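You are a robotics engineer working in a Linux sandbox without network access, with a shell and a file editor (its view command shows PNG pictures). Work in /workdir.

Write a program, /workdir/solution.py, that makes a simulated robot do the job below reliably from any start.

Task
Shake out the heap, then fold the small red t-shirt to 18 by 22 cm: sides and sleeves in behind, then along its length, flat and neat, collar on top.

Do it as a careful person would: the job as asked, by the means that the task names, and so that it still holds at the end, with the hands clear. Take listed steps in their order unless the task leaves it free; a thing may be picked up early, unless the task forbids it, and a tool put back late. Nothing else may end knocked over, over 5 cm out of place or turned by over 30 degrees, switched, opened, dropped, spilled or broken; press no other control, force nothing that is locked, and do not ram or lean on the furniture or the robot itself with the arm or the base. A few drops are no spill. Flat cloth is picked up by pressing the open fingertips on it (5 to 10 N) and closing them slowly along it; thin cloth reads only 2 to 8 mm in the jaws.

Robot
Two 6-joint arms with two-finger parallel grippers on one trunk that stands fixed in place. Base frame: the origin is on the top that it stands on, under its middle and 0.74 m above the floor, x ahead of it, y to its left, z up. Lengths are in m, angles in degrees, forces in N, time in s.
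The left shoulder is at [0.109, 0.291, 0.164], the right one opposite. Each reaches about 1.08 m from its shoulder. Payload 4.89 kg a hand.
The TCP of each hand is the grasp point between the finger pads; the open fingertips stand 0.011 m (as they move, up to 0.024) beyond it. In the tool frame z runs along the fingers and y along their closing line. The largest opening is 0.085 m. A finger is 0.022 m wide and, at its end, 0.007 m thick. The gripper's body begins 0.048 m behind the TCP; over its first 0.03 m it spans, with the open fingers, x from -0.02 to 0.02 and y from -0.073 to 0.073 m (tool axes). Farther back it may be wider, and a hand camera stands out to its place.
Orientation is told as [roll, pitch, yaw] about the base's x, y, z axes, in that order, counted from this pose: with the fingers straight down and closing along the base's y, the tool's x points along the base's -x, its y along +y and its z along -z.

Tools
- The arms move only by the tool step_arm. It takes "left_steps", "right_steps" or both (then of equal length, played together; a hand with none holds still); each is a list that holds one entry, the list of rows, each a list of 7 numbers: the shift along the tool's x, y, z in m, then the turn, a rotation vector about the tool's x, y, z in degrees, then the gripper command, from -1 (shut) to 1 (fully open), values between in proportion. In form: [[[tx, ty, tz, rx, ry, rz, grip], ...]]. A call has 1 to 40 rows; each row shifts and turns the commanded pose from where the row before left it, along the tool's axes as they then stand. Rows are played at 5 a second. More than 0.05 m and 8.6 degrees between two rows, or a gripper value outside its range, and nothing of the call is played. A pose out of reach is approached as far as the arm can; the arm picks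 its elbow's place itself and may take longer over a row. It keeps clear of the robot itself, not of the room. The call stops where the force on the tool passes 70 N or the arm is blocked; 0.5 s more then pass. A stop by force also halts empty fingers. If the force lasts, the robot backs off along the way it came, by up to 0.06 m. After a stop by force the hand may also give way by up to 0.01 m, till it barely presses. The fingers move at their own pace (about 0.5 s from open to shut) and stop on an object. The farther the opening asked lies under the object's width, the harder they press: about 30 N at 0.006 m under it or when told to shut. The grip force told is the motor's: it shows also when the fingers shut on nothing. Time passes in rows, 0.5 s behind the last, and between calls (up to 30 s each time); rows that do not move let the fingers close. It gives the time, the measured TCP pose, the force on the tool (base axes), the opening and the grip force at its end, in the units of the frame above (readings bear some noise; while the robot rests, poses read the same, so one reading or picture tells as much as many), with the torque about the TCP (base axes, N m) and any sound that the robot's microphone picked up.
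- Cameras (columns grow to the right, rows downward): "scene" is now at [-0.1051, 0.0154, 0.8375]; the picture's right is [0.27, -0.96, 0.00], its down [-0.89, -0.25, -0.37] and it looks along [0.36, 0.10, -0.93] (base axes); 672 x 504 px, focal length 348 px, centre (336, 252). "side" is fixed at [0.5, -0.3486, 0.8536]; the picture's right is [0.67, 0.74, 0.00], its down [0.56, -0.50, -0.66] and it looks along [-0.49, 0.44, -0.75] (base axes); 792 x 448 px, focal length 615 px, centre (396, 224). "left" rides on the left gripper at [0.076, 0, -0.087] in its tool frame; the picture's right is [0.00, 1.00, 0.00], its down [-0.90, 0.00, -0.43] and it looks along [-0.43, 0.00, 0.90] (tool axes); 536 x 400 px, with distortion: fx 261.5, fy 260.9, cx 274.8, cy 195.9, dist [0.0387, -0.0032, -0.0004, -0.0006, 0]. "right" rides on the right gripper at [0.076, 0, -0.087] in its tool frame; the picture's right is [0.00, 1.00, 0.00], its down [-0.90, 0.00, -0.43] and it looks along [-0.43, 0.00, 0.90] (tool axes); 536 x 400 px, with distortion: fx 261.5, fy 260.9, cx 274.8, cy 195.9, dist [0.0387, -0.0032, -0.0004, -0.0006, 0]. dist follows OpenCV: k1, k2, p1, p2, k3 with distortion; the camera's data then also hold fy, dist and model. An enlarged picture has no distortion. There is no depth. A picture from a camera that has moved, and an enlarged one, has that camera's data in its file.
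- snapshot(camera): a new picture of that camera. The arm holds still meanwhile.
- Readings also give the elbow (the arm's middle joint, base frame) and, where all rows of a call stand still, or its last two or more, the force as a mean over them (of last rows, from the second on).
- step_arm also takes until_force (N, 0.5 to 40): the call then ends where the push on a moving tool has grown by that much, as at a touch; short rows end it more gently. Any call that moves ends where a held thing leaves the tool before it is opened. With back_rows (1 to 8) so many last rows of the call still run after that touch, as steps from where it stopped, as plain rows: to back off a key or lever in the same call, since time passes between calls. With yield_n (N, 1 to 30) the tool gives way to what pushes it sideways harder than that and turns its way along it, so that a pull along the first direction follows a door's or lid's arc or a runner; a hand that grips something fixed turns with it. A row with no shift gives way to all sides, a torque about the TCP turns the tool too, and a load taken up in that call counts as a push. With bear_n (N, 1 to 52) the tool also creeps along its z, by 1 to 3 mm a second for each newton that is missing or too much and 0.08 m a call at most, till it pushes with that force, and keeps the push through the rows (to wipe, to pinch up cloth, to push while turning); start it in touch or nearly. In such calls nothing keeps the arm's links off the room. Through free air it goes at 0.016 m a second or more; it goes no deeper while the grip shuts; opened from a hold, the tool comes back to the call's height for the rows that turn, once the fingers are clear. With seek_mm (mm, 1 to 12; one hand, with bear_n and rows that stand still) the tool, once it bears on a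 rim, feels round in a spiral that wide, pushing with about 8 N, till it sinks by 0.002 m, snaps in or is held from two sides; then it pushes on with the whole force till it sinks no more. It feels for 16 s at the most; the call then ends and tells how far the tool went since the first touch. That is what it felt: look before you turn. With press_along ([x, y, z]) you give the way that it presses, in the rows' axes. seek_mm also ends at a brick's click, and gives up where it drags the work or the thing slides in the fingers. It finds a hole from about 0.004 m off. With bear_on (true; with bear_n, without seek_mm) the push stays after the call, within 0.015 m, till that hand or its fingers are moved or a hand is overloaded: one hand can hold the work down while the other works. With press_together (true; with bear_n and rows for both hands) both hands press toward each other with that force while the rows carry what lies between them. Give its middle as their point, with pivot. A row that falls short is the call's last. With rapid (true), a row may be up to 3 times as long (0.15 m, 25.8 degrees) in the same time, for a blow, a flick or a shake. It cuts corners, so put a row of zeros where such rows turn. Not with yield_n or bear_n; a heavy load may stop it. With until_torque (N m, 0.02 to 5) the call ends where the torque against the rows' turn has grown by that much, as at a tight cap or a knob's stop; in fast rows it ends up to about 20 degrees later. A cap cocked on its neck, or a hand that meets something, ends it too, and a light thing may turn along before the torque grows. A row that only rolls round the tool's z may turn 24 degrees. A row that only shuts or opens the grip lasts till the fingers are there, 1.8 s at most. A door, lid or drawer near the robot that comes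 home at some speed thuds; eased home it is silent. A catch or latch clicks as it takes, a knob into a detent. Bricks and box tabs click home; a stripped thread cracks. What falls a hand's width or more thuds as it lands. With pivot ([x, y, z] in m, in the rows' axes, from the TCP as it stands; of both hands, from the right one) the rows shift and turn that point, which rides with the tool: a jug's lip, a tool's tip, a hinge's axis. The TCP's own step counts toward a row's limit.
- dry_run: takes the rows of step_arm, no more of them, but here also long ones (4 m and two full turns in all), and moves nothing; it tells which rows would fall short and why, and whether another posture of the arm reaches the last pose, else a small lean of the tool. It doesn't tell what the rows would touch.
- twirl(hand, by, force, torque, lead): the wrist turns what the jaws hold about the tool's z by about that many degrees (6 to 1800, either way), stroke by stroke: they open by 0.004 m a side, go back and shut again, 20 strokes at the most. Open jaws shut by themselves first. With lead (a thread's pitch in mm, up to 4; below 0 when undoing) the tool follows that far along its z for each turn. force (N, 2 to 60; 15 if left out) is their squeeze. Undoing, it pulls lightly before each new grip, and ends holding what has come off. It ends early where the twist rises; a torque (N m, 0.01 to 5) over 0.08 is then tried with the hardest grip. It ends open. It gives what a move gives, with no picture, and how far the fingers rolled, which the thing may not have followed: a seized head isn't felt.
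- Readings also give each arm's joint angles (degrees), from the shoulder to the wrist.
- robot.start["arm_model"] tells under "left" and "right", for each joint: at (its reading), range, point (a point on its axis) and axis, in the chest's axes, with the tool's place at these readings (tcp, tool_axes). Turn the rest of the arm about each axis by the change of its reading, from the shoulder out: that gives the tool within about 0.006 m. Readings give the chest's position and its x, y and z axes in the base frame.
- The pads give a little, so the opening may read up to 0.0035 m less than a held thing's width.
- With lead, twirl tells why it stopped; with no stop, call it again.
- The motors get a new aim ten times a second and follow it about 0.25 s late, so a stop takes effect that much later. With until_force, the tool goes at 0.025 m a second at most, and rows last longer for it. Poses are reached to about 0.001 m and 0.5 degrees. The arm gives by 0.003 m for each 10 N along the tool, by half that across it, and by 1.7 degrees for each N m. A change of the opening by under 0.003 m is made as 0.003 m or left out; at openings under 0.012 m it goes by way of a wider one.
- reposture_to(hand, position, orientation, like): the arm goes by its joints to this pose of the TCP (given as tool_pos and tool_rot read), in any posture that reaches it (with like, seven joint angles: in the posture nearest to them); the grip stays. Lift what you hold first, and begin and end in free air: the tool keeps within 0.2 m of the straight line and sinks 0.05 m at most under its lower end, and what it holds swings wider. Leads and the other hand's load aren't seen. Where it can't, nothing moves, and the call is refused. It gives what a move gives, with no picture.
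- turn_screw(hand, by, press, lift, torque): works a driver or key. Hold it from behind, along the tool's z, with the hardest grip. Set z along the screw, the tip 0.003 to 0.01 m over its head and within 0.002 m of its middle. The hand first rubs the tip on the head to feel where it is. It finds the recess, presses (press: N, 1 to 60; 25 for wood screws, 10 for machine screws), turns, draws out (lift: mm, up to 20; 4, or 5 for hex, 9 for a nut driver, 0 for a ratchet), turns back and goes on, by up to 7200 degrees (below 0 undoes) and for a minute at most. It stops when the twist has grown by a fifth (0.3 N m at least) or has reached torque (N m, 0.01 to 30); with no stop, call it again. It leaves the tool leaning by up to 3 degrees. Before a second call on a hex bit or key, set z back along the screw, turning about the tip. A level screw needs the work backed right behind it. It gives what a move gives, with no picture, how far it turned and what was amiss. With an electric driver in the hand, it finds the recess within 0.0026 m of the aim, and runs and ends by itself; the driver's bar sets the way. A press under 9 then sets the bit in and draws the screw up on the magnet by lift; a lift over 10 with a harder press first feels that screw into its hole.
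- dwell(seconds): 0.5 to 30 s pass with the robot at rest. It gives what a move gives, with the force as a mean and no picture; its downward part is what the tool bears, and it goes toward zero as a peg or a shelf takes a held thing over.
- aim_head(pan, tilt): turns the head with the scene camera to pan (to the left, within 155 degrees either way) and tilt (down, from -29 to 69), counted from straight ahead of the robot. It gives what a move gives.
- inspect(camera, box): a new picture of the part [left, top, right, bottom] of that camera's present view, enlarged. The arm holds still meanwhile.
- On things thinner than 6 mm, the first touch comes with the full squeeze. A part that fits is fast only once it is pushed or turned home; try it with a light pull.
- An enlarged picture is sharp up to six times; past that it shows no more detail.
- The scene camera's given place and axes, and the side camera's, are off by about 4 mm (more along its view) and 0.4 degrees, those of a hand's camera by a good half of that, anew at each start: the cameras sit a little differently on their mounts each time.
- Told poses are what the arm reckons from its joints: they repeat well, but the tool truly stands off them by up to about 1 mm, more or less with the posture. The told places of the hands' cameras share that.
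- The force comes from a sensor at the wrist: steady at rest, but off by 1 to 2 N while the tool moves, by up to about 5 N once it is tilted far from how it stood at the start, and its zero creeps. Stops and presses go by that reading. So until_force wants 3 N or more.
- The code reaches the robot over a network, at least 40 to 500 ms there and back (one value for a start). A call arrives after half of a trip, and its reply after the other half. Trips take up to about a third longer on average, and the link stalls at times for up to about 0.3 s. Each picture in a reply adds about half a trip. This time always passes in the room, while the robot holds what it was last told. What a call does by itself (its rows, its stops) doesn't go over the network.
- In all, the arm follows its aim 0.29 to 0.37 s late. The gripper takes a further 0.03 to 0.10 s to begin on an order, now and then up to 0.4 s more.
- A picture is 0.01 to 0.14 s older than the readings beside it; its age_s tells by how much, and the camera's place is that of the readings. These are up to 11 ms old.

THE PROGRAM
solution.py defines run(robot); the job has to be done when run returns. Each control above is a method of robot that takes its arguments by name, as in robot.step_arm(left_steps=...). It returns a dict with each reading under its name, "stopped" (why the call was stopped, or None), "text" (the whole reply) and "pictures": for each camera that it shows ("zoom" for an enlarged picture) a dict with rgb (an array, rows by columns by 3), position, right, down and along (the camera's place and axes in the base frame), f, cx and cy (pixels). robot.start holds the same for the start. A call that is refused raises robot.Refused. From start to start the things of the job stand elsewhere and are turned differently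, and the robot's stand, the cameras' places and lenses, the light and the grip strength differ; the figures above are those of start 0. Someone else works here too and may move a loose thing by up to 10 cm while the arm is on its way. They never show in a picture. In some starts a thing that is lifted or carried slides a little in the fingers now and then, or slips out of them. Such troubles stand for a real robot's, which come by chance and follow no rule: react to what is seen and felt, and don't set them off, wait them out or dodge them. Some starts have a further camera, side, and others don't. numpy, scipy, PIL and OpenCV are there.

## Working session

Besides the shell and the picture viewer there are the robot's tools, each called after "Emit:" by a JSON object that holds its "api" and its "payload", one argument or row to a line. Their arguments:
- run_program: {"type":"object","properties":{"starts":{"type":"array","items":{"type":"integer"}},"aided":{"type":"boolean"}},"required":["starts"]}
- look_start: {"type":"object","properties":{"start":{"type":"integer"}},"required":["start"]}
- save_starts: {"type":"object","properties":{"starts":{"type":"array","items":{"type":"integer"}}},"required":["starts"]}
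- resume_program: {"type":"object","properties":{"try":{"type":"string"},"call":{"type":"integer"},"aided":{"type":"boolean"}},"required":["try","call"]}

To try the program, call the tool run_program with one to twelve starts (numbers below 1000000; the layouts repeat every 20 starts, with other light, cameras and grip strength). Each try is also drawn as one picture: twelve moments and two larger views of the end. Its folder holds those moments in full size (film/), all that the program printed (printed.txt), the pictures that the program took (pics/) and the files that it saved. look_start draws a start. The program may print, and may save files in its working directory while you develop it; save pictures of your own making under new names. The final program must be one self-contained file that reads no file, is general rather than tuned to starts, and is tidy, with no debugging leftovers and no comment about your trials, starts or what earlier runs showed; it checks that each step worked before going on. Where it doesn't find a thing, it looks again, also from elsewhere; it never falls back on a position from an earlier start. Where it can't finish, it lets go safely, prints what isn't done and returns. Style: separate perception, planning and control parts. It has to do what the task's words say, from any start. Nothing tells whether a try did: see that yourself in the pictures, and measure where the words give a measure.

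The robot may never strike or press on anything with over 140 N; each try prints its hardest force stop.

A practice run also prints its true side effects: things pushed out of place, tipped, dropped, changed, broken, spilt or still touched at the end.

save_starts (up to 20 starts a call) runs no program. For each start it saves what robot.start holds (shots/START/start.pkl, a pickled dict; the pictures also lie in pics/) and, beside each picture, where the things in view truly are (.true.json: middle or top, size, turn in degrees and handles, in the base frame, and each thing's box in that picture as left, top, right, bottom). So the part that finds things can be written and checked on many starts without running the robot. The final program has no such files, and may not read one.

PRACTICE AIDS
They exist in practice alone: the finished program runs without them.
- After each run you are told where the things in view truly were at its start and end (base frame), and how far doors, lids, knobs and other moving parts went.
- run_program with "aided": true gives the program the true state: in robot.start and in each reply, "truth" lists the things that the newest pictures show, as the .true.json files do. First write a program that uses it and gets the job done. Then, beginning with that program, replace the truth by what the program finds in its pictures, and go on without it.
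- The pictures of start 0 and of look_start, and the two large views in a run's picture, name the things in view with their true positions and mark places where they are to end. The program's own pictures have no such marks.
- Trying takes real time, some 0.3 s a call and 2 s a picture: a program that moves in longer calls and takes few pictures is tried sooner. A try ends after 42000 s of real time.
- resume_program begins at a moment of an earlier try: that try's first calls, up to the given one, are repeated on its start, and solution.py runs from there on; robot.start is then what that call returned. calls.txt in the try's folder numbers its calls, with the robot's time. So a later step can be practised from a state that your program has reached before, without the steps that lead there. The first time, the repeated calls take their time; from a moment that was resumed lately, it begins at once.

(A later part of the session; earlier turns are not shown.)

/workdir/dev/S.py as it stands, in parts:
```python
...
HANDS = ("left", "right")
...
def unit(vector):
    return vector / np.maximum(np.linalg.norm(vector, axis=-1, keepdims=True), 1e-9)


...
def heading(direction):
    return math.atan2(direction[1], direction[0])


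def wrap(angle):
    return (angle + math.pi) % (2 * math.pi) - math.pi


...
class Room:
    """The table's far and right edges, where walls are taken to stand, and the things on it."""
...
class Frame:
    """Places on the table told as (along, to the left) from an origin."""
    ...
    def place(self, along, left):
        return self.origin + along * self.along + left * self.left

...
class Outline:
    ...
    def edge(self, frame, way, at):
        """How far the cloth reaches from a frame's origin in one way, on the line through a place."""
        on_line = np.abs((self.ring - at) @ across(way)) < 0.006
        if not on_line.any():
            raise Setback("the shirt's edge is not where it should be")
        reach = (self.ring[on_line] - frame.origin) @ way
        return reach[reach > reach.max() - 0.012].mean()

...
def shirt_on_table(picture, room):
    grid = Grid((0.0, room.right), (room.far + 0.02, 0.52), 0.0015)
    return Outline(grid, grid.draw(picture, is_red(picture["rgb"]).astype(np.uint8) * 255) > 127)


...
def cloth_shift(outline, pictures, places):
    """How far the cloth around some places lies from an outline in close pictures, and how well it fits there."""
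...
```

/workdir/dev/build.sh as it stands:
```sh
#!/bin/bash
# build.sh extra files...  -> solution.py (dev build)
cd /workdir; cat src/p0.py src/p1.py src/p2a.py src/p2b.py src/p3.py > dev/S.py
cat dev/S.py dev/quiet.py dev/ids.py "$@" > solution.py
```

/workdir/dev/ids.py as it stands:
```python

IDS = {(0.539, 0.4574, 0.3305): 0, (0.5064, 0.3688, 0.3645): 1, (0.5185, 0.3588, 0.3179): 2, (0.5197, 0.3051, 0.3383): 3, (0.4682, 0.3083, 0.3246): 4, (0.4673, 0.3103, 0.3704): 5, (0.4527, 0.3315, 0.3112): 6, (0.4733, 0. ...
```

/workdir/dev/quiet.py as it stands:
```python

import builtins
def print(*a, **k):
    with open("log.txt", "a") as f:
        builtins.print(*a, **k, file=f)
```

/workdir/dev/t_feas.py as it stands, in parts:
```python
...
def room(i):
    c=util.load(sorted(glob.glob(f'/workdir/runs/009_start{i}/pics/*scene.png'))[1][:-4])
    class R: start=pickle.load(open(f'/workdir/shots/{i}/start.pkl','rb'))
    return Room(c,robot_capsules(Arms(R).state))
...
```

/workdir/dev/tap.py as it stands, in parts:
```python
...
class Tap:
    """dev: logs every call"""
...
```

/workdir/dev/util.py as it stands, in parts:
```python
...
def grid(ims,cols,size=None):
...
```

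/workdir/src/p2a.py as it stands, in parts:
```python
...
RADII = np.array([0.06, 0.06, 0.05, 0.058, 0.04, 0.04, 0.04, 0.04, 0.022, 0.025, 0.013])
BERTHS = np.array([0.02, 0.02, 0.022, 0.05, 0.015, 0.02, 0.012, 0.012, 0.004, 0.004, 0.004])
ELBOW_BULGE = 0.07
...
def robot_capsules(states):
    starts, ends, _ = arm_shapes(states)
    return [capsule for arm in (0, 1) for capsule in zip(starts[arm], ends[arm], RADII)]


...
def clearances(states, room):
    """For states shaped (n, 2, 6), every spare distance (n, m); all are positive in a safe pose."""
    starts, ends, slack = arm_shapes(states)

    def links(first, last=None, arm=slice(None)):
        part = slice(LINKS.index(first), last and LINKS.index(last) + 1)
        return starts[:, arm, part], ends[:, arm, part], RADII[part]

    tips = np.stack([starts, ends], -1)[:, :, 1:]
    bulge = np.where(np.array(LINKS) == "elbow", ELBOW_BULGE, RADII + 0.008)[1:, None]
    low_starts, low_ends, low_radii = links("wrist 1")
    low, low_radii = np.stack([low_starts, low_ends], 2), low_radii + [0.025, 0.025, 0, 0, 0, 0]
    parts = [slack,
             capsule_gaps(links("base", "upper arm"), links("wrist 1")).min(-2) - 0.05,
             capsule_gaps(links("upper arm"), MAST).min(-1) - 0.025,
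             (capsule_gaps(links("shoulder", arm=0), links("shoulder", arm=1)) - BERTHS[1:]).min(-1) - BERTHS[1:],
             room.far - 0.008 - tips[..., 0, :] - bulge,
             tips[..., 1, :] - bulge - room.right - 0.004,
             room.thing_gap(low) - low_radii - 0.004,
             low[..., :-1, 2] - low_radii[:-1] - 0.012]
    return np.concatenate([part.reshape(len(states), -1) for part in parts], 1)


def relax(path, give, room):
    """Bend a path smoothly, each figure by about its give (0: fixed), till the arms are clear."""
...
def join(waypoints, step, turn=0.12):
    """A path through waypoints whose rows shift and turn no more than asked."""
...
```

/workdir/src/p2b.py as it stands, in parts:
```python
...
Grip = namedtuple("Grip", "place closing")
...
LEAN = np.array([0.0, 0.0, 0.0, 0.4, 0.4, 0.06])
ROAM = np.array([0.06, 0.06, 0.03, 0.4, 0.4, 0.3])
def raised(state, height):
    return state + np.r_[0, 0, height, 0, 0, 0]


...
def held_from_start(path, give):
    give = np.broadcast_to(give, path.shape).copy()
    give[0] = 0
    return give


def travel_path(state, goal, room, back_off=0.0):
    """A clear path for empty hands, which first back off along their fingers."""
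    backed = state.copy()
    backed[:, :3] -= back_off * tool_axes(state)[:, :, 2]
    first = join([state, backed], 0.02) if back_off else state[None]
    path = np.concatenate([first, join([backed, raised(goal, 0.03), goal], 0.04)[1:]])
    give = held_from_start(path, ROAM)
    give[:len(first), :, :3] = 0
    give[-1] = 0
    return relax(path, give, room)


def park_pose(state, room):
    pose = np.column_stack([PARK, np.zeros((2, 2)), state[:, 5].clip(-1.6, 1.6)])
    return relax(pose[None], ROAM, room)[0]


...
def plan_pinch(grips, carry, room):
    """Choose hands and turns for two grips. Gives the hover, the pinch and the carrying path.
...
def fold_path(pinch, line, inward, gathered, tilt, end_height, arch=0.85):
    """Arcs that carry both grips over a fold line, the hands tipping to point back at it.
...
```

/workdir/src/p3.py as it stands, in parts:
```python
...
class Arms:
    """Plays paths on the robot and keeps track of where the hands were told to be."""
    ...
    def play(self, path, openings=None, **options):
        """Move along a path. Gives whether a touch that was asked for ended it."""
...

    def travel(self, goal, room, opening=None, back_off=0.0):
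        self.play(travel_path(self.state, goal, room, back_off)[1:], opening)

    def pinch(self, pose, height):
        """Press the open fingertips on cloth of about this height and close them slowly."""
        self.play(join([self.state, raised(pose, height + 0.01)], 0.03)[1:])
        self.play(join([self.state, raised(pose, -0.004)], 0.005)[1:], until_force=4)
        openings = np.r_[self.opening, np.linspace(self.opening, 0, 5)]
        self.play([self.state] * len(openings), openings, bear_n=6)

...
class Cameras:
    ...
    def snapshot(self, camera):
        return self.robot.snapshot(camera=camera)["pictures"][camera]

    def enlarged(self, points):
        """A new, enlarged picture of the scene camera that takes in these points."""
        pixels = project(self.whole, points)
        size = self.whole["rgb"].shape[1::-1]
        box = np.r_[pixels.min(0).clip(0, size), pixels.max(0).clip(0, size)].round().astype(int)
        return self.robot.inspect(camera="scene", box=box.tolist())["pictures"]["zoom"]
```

View /workdir/dev/v.jpg

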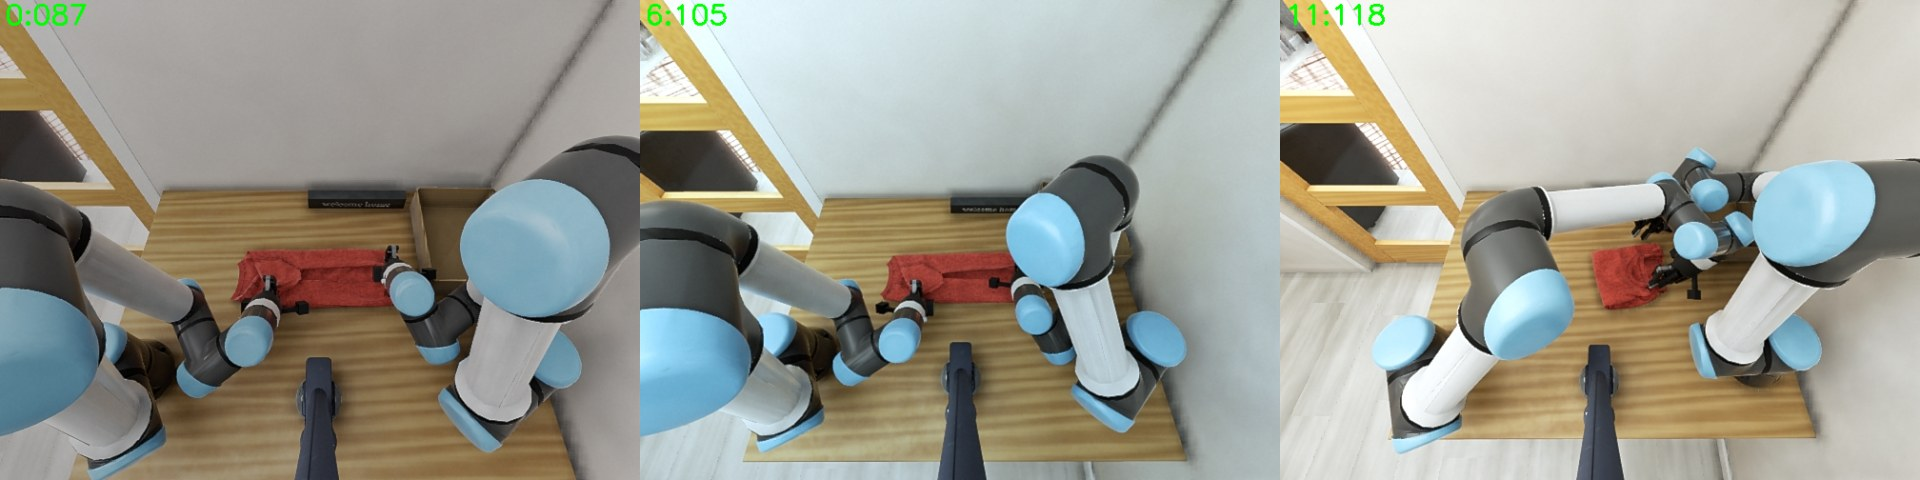

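```bash
cd /workdir; python3 - <<'E'
s=open('src/p2a.py').read()
s=s.replace("BERTHS = np.array([0.02, 0.02, 0.022, 0.05, 0.015, 0.02, 0.012, 0.012,","BERTHS = np.array([0.02, 0.02, 0.022, 0.05, 0.02, 0.024, 0.017, 0.012,")
s=s.replace('links("wrist 1")).min(-2) - 0.05,','links("wrist 1")).min(-2) - 0.058,')
open('src/p2a.py','w').write(s)
s=open('src/p2b.py').read()
old=s[s.index('def travel_path('):s.index('def park_pose(')]
new='''def travel_path(state, goal, room):
    """A clear path for empty hands, which first rise off the table."""
    lifted = state.copy()
    lifted[:, 2] = np.maximum(state[:, 2], 0.08)
    first = join([state, lifted], 0.025)
    path = np.concatenate([first, join([lifted, raised(goal, 0.03), goal], 0.04)[1:]])
    give = held_from_start(path, ROAM)
    give[:len(first), :, :3] = 0
    give[-1] = 0
    return relax(path, give, room)


'''
s=s.replace(old,new)
open('src/p2b.py','w').write(s)
s=open('src/p3.py').read()
s=s.replace('''    def travel(self, goal, room, opening=None, back_off=0.0):
        self.play(travel_path(self.state, goal, room, back_off)[1:], opening)''','''    def travel(self, goal, room, opening=None):
        self.play(travel_path(self.state, goal, room)[1:], opening)''')
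open('src/p3.py','w').write(s)
E
cat > dev/common2.py <<'E'

class Dev:
    def __init__(s, robot):
        s.robot = Tap(robot)
        s.arms, s.cams = Arms(s.robot), Cameras(s.robot)
        s.room = Room(s.cams.whole, robot_capsules(s.arms.state))
        print("room", s.room.far, s.room.right)

    def look(s, close=None):
        s.arms.travel(park_pose(s.arms.state, s.room), s.room)
        s.pic = s.cams.enlarged([[x, y, 0] for x in (0.05, s.room.far) for y in (-0.27, 0.36)] if close is None else
                                [[*(close + [a, b]), 0] for a in (-.15, .15) for b in (-.17, .17)])
        s.o = shirt_on_table(s.pic, s.room)
        return s.o

    def take(s, grips, carry, opening, height, use_shift=True):
        hover, pose, path = plan_pinch(grips, carry, s.room)
        print("pinch", pose[:, :2].round(4).tolist(), np.degrees(pose[:, 3:]).round().tolist())
        s.arms.travel(hover, s.room, opening)
        shift, fit = cloth_shift(s.o, [s.cams.snapshot(h) for h in HANDS], pose[:, :2])
        print("shift", shift.round(4), round(float(fit), 3))
        move = np.r_[shift, 0, 0, 0, 0] * (use_shift and fit > 0.6)
        s.arms.pinch(pose + move, height)
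        print("widths", s.arms.widths)
        return path + move

    def sweep(s, way, opening, length, dz=0.0, shots=False):
        st = s.arms.state
        go = lambda d, z: st + np.r_[d * way, z, 0, 0, 0]
        s.arms.play([st, st], 0.016)
        if shots: [s.cams.snapshot(h) for h in HANDS]
        path = join([st, go((opening - 0.016) / 2 + 0.004, dz), go(length, dz)], 0.012)
        give = held_from_start(path, LEAN)
        s.arms.play(relax(path, give, s.room)[1:], opening)
        if shots: [s.cams.snapshot(h) for h in HANDS]
E
cat > dev/r1.py <<'E'

def run(robot):
    W, INSET, TILT, END, SWEEP = 0.04, 0.012, 0, 0.02, 0.06
    d = Dev(robot)
    body = Frame(np.array([0.35, -0.195]), unit(np.array([-0.053, 0.999])))
    o = d.look()
    grips = []
    for side in (1, -1):
        lat = side * max(o.edge(body, side * body.left, body.place(0.36, 0)) - 0.016, 0.07)
        grips.append(Grip(body.place(o.edge(body, body.along, body.place(0, lat - side * 0.005)) - INSET, lat), heading(body.along)))
    path = d.take(grips, lambda p: fold_path(p, body.place(0.222, 0), -body.along, W / 2, math.radians(TILT), END), W, 0.015)
    d.arms.play(path)
    d.sweep(-body.along, 0.03, SWEEP, shots=True)
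    o = d.look(body.place(0.11, 0))
    print("final", cv2.minAreaRect(o.ring.astype(np.float32)), o.area)
E
dev/build.sh dev/tap.py dev/common2.py dev/r1.py; grep -A2 "^#93" runs/010_start9/log.txt | cut -c1-150
```

```text
#93 step_arm 21 {} real 142 clock 209.6 
      l [0.2767, -0.1644, 0.0469] [7.2, -13.1, 3.0] F [-0.2, 0.0, 0.0] w 0.0023 15.5
      r [0.4234, -0.1409, 0.0459] [-4.7, 1.4, 3.0] F [-0.3, 0.2, 1.8] w 0.0027 33.1
```

Emit:
{"api": "resume_program", "payload": {
  "try": "010_start9",
  "call": 85,
  "aided": true
}}

```text
start 9: the program ran to its end; ended at 217 s after 19 calls; force stops 0; side effects: none; picture: runs/011_start9/film.png
truly, at the start (base frame, m): small red t-shirt middle [0.232, 0.052, 0.032], its own corners (two of the hem, then the upper outer ends) [[0.311, 0.056, 0.001], [0.239, 0.047, 0.001], [0.183, 0.15, 0.001], [0.287, -0.025, 0.001]], the middle of its top edge [0.148, 0.074, 0.005], 20% lying open; welcome sign middle [0.617, -0.114, 0.025], turned -90.0 degrees
truly, at the end (base frame, m): small red t-shirt middle [0.356, -0.077, 0.016], its own corners (two of the hem, then the upper outer ends) [[0.401, -0.178, 0.018], [0.347, -0.168, 0.01], [0.409, -0.091, 0.023], [0.392, -0.045, 0.009]], the middle of its top edge [0.361, -0.155, 0.022], 24% lying open; ironing basket middle [0.517, -0.411, 0.045], turned 0.0 degrees; welcome sign middle [0.617, -0.114, 0.025], turned -90.0 degrees
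```

```bash
cd /workdir; grep -v "^ *[lr] \[" runs/011_start9/log.txt | cut -c1-120 | grep -v TRUTH; grep TRUTH runs/011_start9/log.txt | tail -1 | grep -o "'top_z.*" ; cat > dev/last.py <<'E'
import sys,glob; sys.path.insert(0,'/workdir/dev')
from util import *
# last.py dir kinds:idx ... -> one row
d=sorted(glob.glob(f'/workdir/runs/{sys.argv[1]}*'))[0]; ims=[]
for a in sys.argv[2:]:
    k,i=a.split(':'); ims.append(cv2.imread(sorted(glob.glob(f'{d}/pics/*{k}.png'))[int(i)]))
cv2.imwrite('/workdir/dev/v.jpg',grid(ims,min(3,len(ims)),(560,420)),[1,88])
E
python3 dev/last.py 011 right:-2 right:-1 zoom:-1
```

```text
#1 aim_head  {'pan': 0, 'tilt': 58} real 2 clock 189.6 
#2 snapshot  {'camera': 'scene'} real 2 clock None 
room 0.6720000000000008 -0.5319999999999998
#3 step_arm 3 {} real 4 clock 191.7 
#4 inspect  {'camera': 'scene', 'box': [184, 193, 450, 392]} real 1 clock None 
pinch [[0.2585, 0.2092], [0.4003, 0.2059]] [[0.0, 2.0, 3.0], [0.0, 9.0, 5.0]]
#5 step_arm 16 {} real 12 clock 196.8 
#6 snapshot  {'camera': 'left'} real 1 clock None 
#7 snapshot  {'camera': 'right'} real 2 clock None 
shift [ 0.005 -0.003] 0.961
#8 step_arm 3 {} real 3 clock 198.5 
#9 step_arm 6 {'until_force': 4} real 25 clock 200.5 stopped in row 6 (right hand): the force on the tool changed by as 
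#10 step_arm 6 {'bear_n': 6} real 57 clock 203.0 
widths [0.0023 0.003 ]
#11 step_arm 20 {} real 156 clock 207.7 
#12 step_arm 2 {} real 36 clock 209.0 
#13 snapshot  {'camera': 'left'} real 4 clock None 
#14 snapshot  {'camera': 'right'} real 5 clock None 
#15 step_arm 6 {} real 36 clock 211.2 
#16 snapshot  {'camera': 'left'} real 4 clock None 
#17 snapshot  {'camera': 'right'} real 4 clock None 
#18 step_arm 21 {} real 13 clock 216.5 
#19 inspect  {'camera': 'scene', 'box': [303, 237, 435, 333]} real 1 clock None 
final ((0.3544233441352844, -0.08364670723676682), (0.1846536248922348, 0.20953062176704407), 3.9567720890045166) 0.0375
'top_z': 0.048, 'own_corners': [[0.401, -0.178, 0.018], [0.347, -0.168, 0.01], [0.409, -0.091, 0.023], [0.392, -0.045, 0.009]], 'lies_open': 0.24, 'neck': [0.361, -0.155, 0.022]}
```

View /workdir/dev/v.jpg

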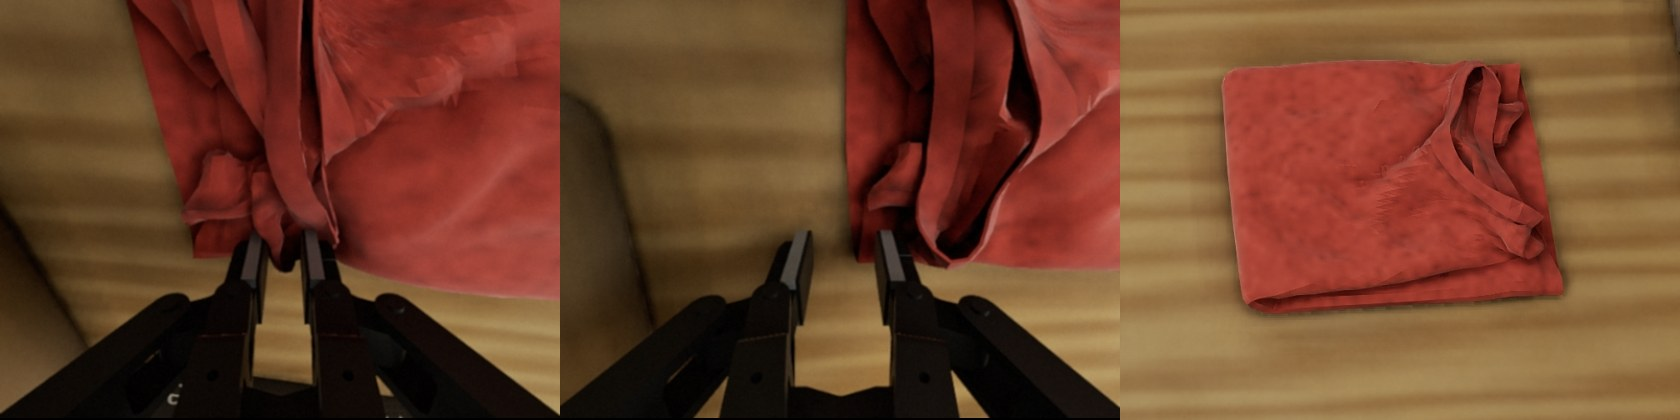

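```bash
cd /workdir; ls runs/011_start9/film; python3 -c "
import cv2
im=cv2.imread('runs/011_start9/film.png'); print(im.shape); h=im.shape[0]
cv2.imwrite('dev/v.jpg',im[int(h*0.55):],[1,90])"
```

```text
00_0s.png
01_14s.png
02_44s.png
03_60s.png
04_80s.png
05_94s.png
06_121s.png
07_136s.png
08_156s.png
09_179s.png
10_200s.png
11_217s.png
(1000, 1280, 3)
```

View /workdir/dev/v.jpg

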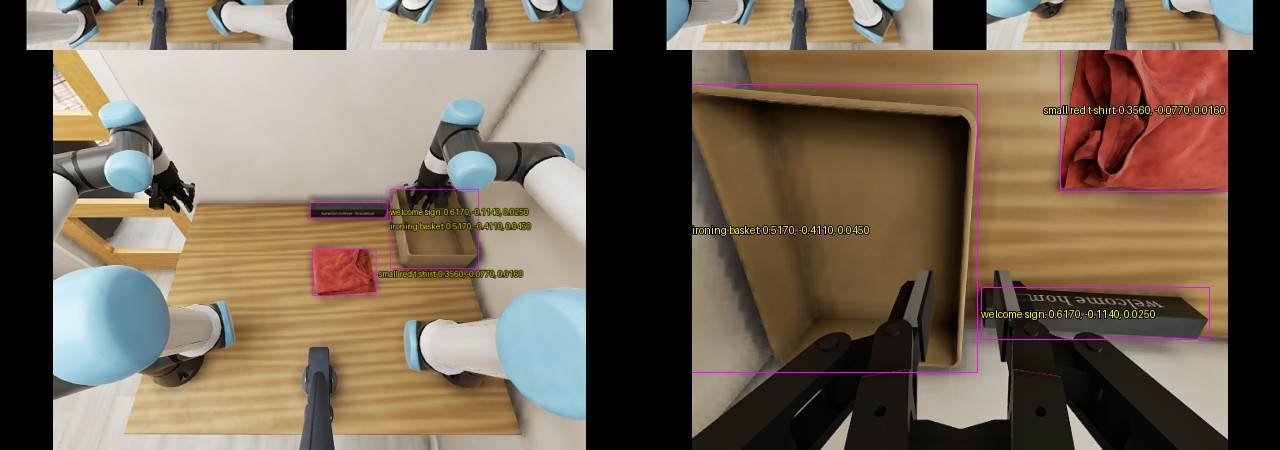

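```bash
cd /workdir; cat >> dev/common2.py <<'E'

    def stroke(s, line, closing, opening):
        """line: list of (x, y, z)"""
        st = s.arms.state
        poses = []
        for p in [np.r_[line[0][:2], 0.08]] + list(line):
            q = st.copy(); q[1] = [*p, 0, 0, wrap(2 * (closing - math.pi / 2)) / 2]; poses.append(q)
        path = relax(join(poses, 0.012), LEAN, s.room)
        s.arms.travel(path[0], s.room, opening)
        s.arms.play(path[1:])
E
cat > dev/r1.py <<'E'

def run(robot):
    W, INSET, TILT, END, SWEEP = 0.03, 0.009, 0, 0.018, 0.055
    d = Dev(robot)
    body = Frame(np.array([0.35, -0.195]), unit(np.array([-0.053, 0.999])))
    o = d.look()
    grips = []
    for side in (1, -1):
        lat = side * 0.068 + 0.004
        grips.append(Grip(body.place(o.edge(body, body.along, body.place(0, lat - side * 0.005)) - INSET, lat), heading(body.along)))
    path = d.take(grips, lambda p: fold_path(p, body.place(0.222, 0), -body.along, W / 2, math.radians(TILT), END), W, 0.015)
    d.arms.play(path)
    d.sweep(-body.along, 0.03, SWEEP)
    o = d.look(body.place(0.11, 0))
    print("final", cv2.minAreaRect(o.ring.astype(np.float32)), o.area)
    d.stroke([np.r_[body.place(a, 0), z] for a, z in ((0.13, 0.03), (0.07, 0.02), (0.03, 0.016), (-0.02, 0.016))], heading(body.left), 0.085)
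    o = d.look(body.place(0.11, 0))
    print("final", cv2.minAreaRect(o.ring.astype(np.float32)), o.area)
E
dev/build.sh dev/tap.py dev/common2.py dev/r1.py; cat > dev/res.sh <<'E'
#!/bin/bash
cd /workdir; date; f=$(ls -d runs/$1*|head -1)/log.txt; grep "^final\|SETBACK\|^shift\|^widths\|TEXT\|^edges\|^shirt" $f | cut -c1-200; grep TRUTH $f | grep -o "'top_z': [0-9.]*\|'neck.*" | paste - - | uniq | tail -${2:-3}
E
chmod +x dev/res.sh
```

```text
(no output)
```

Emit:
{"api": "resume_program", "payload": {
  "try": "010_start9",
  "call": 85,
  "aided": true
}}

```text
start 9: the program ran to its end; ended at 229 s after 19 calls; force stops 0; side effects: none; picture: runs/012_start9/film.png
truly, at the start (base frame, m): small red t-shirt middle [0.232, 0.052, 0.032], its own corners (two of the hem, then the upper outer ends) [[0.311, 0.056, 0.001], [0.239, 0.047, 0.001], [0.183, 0.15, 0.001], [0.287, -0.025, 0.001]], the middle of its top edge [0.148, 0.074, 0.005], 20% lying open; welcome sign middle [0.617, -0.114, 0.025], turned -90.0 degrees
truly, at the end (base frame, m): small red t-shirt middle [0.339, -0.067, 0.017], its own corners (two of the hem, then the upper outer ends) [[0.4, -0.194, 0.011], [0.34, -0.177, 0.016], [0.352, -0.026, 0.042], [0.306, -0.091, 0.015]], the middle of its top edge [0.261, -0.081, 0.018], 26% lying open; ironing basket middle [0.517, -0.411, 0.045], turned 0.0 degrees; welcome sign middle [0.617, -0.114, 0.025], turned -90.0 degrees
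```

```bash
cd /workdir; dev/res.sh 012; python3 dev/last.py 012 zoom:-2 zoom:-1
```

```text
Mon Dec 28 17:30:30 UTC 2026
shift [ 0.005 -0.003] 0.96
widths [0.0019 0.    ]
final ((0.34044530987739563, -0.0878492146730423), (0.1920584887266159, 0.22433580458164215), 3.8907291889190674) 0.038920500000000004
final ((0.34072640538215637, -0.0883130133152008), (0.1906774789094925, 0.2239598035812378), 4.1673502922058105) 0.03887325
'top_z': 0.03	'neck': [0.33, 0.213, 0.005]}
'top_z': 0.057	'neck': [0.26, -0.08, 0.017]}
'top_z': 0.057	'neck': [0.261, -0.081, 0.018]}
```

View /workdir/dev/v.jpg

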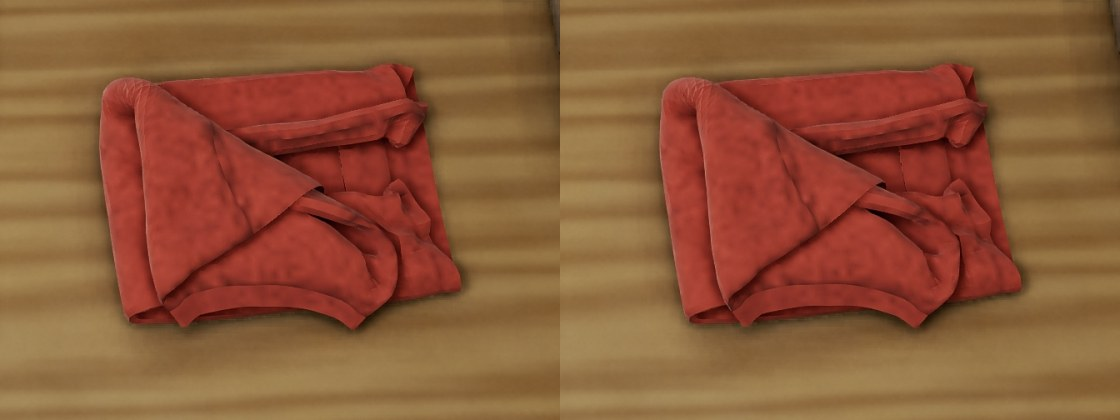

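```bash
cd /workdir; for s in 0 1 2 4 5 6 7 8 9 10 11; do echo -n "$s: "; grep -h "^shift" runs/010_start$s/log.txt | sed 's/shift//; s/  */ /g' | tr '\n' ' '; echo; done; for r in 011_start9 010_start9 010_start10 010_start1; do grep TRUTH runs/$r/log.txt | tail -1 | grep -o "'corners.*'top_z': [0-9.]*"; done; for s in 0 6 9 10; do grep TRUTH runs/010_start$s/log.txt | grep -o "'top_z': [0-9.]*\|lies_open': [0-9.]*" | paste - - | uniq | sed "s/'top_z': //; s/\tlies_open': /:/" | tr '\n' ' '; echo; done
```

```text
0:  [-0.005 -0.005] 0.934  [-0.005 -0.005] 0.957  [-0.008 -0.006] 0.89  [-0.003 -0.003] 0.893  [-0.008 -0.005] 0.952 
1:  [-0.003 0.004] 0.927  [-0.003 0.003] 0.973  [-0.005 0.001] 0.948  [-0.005 0.003] 0.958  [-0.005 0.002] 0.939  [-0.006 0.002] 0.968  [-0.004 0.003] 0.97 
2:  [-0.002 -0.006] 0.915  [-0.001 -0.004] 0.971  [-0.002 -0.007] 0.964  [ 0.001 -0.005] 0.913 
4:  [-0.003 0.008] 0.935  [-0.001 0.008] 0.957  [0.002 0.009] 0.927  [-0.005 0.007] 0.941  [0.001 0.009] 0.972  [-0.001 0.008] 0.957 
5:  [-0.001 0.004] 0.883  [0.004 0.003] 0.977  [-0.001 0.003] 0.97  [-0.002 0.007] 0.957 
6:  [-0.003 0.005] 0.947  [-0.001 0.002] 0.95  [0.001 0.001] 0.954  [-0.005 -0.001] 0.924  [-0.003 -0.003] 0.89  [-0.004 -0.005] 0.886 
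7:  [-0.003 0.005] 0.941  [-0.003 0.004] 0.978  [-0.004 0.003] 0.929  [-0.002 0.003] 0.968  [-0.007 0.004] 0.95  [-0.004 0.002] 0.943 
8:  [-0.001 0.006] 0.902  [0.001 0.006] 0.984  [0. 0.006] 0.972  [-0.002 0.003] 0.964  [-0.003 0.004] 0.953  [0. 0.005] 0.962 
9:  [0.002 0. ] 0.935  [ 0.005 -0.001] 0.976  [0.004 0.001] 0.951  [ 0.005 -0.003] 0.973  [ 0.003 -0.004] 0.943  [-0.001 -0.005] 0.919  [ 0.005 -0.003] 0.957 
10:  [-0.006 -0.007] 0.88  [-0.006 -0.007] 0.948  [-0.011 -0.009] 0.871  [-0.004 -0.006] 0.928  [-0.015 -0.007] 0.937  [-0.008 -0.01 ] 0.953 
11:  [ 0.008 -0.005] 0.854  [ 0.009 -0.003] 0.979  [0.007 0. ] 0.969  [ 0.01 -0.003] 0.966  [ 0.005 -0.007] 0.944  [ 0.004 -0.004] 0.937  [ 0.01 -0.002] 0.981 
'corners': [[0.275, -0.193, 0.002], [0.441, -0.18, 0.013], [0.426, 0.024, 0.011], [0.261, 0.007, 0.019]], 'top_z': 0.048
'corners': [[0.273, -0.196, 0.002], [0.437, -0.186, 0.002], [0.426, 0.018, 0.016], [0.261, 0.002, 0.006]], 'top_z': 0.061
'corners': [[0.288, -0.134, 0.011], [0.444, -0.162, 0.016], [0.44, 0.058, 0.012], [0.287, 0.052, 0.014]], 'top_z': 0.052
'corners': [[0.242, -0.218, 0.009], [0.434, -0.216, 0.004], [0.429, -0.013, 0.008], [0.245, -0.02, 0.009]], 'top_z': 0.056
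0.111:0.2 0.543:0.14 0.037:0.69 0.541:0.12 0.024:0.95 0.037:0.92 0.023:0.94 0.034:0.71 0.034:0.5 
0.111:0.2 0.536:0.14 0.038:0.66 0.538:0.13 0.031:0.9 0.537:0.11 0.02:0.96 0.032:0.98 0.018:0.99 0.025:0.73 0.027:0.49 
0.111:0.2 0.54:0.14 0.03:0.65 0.54:0.12 0.023:0.95 0.542:0.12 0.032:0.94 0.034:0.93 0.024:0.94 0.03:0.72 0.03:0.48 0.061:0.24 
0.111:0.2 0.545:0.14 0.038:0.68 0.541:0.11 0.028:0.89 0.029:0.89 0.027:0.9 0.037:0.67 0.036:0.44 0.052:0.23 
```

```bash
cd /workdir; ls; ls src dev; wc -l src/*.py; cat dev/build.sh; cat src/p0.py
```

```text
__pycache__
dev
pics
runs
shots
solution.py
src
start0
dev:
S.py
base.py
build.sh
common.py
common2.py
dbg.py
e1.py
e2.py
e3.py
e4.py
e5.py
e6.py
e7.py
e8.py
ids.py
kin.py
last.py
mock0.py
mock1.py
quiet.py
r1.py
res.sh
sheet.py
starts0.jpg
starts1.jpg
starts2.jpg
starts3.jpg
t_dry.py
t_feas.py
t_fit.py
t_lay.py
t_neck.py
t_room.py
tap.py
tops.py
util.py
v.jpg
v1.jpg
v2.jpg

src:
p0.py
p1.py
p2a.py
p2b.py
p3.py
   46 src/p0.py
  261 src/p1.py
  153 src/p2a.py
  170 src/p2b.py
   95 src/p3.py
  725 total
#!/bin/bash
# build.sh extra files...  -> solution.py (dev build)
cd /workdir; cat src/p0.py src/p1.py src/p2a.py src/p2b.py src/p3.py > dev/S.py
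cat dev/S.py dev/quiet.py dev/ids.py "$@" > solution.py
"""Shake out a heaped red t-shirt and fold it to 18 by 22 cm with two arms.

Perception turns pictures into top views of the table and reads the shirt's
outline in them. Planning chooses grips and hand paths that keep clear of the
robot and the room. Control plays them and checks the readings. The job puts
the steps in order and looks at the result of each before it goes on.

A hand's state is (x, y, z, roll, pitch, yaw) in m and rad: the point between
its shut fingertips and its orientation. Both hands make an array (2, 6), left
first, and a path is an array (rows, 2, 6).
"""
import itertools
import math
from collections import namedtuple

import cv2
import numpy as np
from scipy.ndimage import gaussian_filter1d, map_coordinates
from scipy.spatial import cKDTree
from scipy.spatial.transform import Rotation

FOLDED_WIDTH, FOLDED_LENGTH = 0.18, 0.22
HANDS = ("left", "right")
UP = np.array([0.0, 0.0, 1.0])


class Setback(Exception):
    """A step did not work as planned."""


def unit(vector):
    return vector / np.maximum(np.linalg.norm(vector, axis=-1, keepdims=True), 1e-9)


def across(direction):
    """The level direction a quarter turn to the left of the given one."""
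    return np.array([-direction[1], direction[0]])


def heading(direction):
    return math.atan2(direction[1], direction[0])


def wrap(angle):
    return (angle + math.pi) % (2 * math.pi) - math.pi
```

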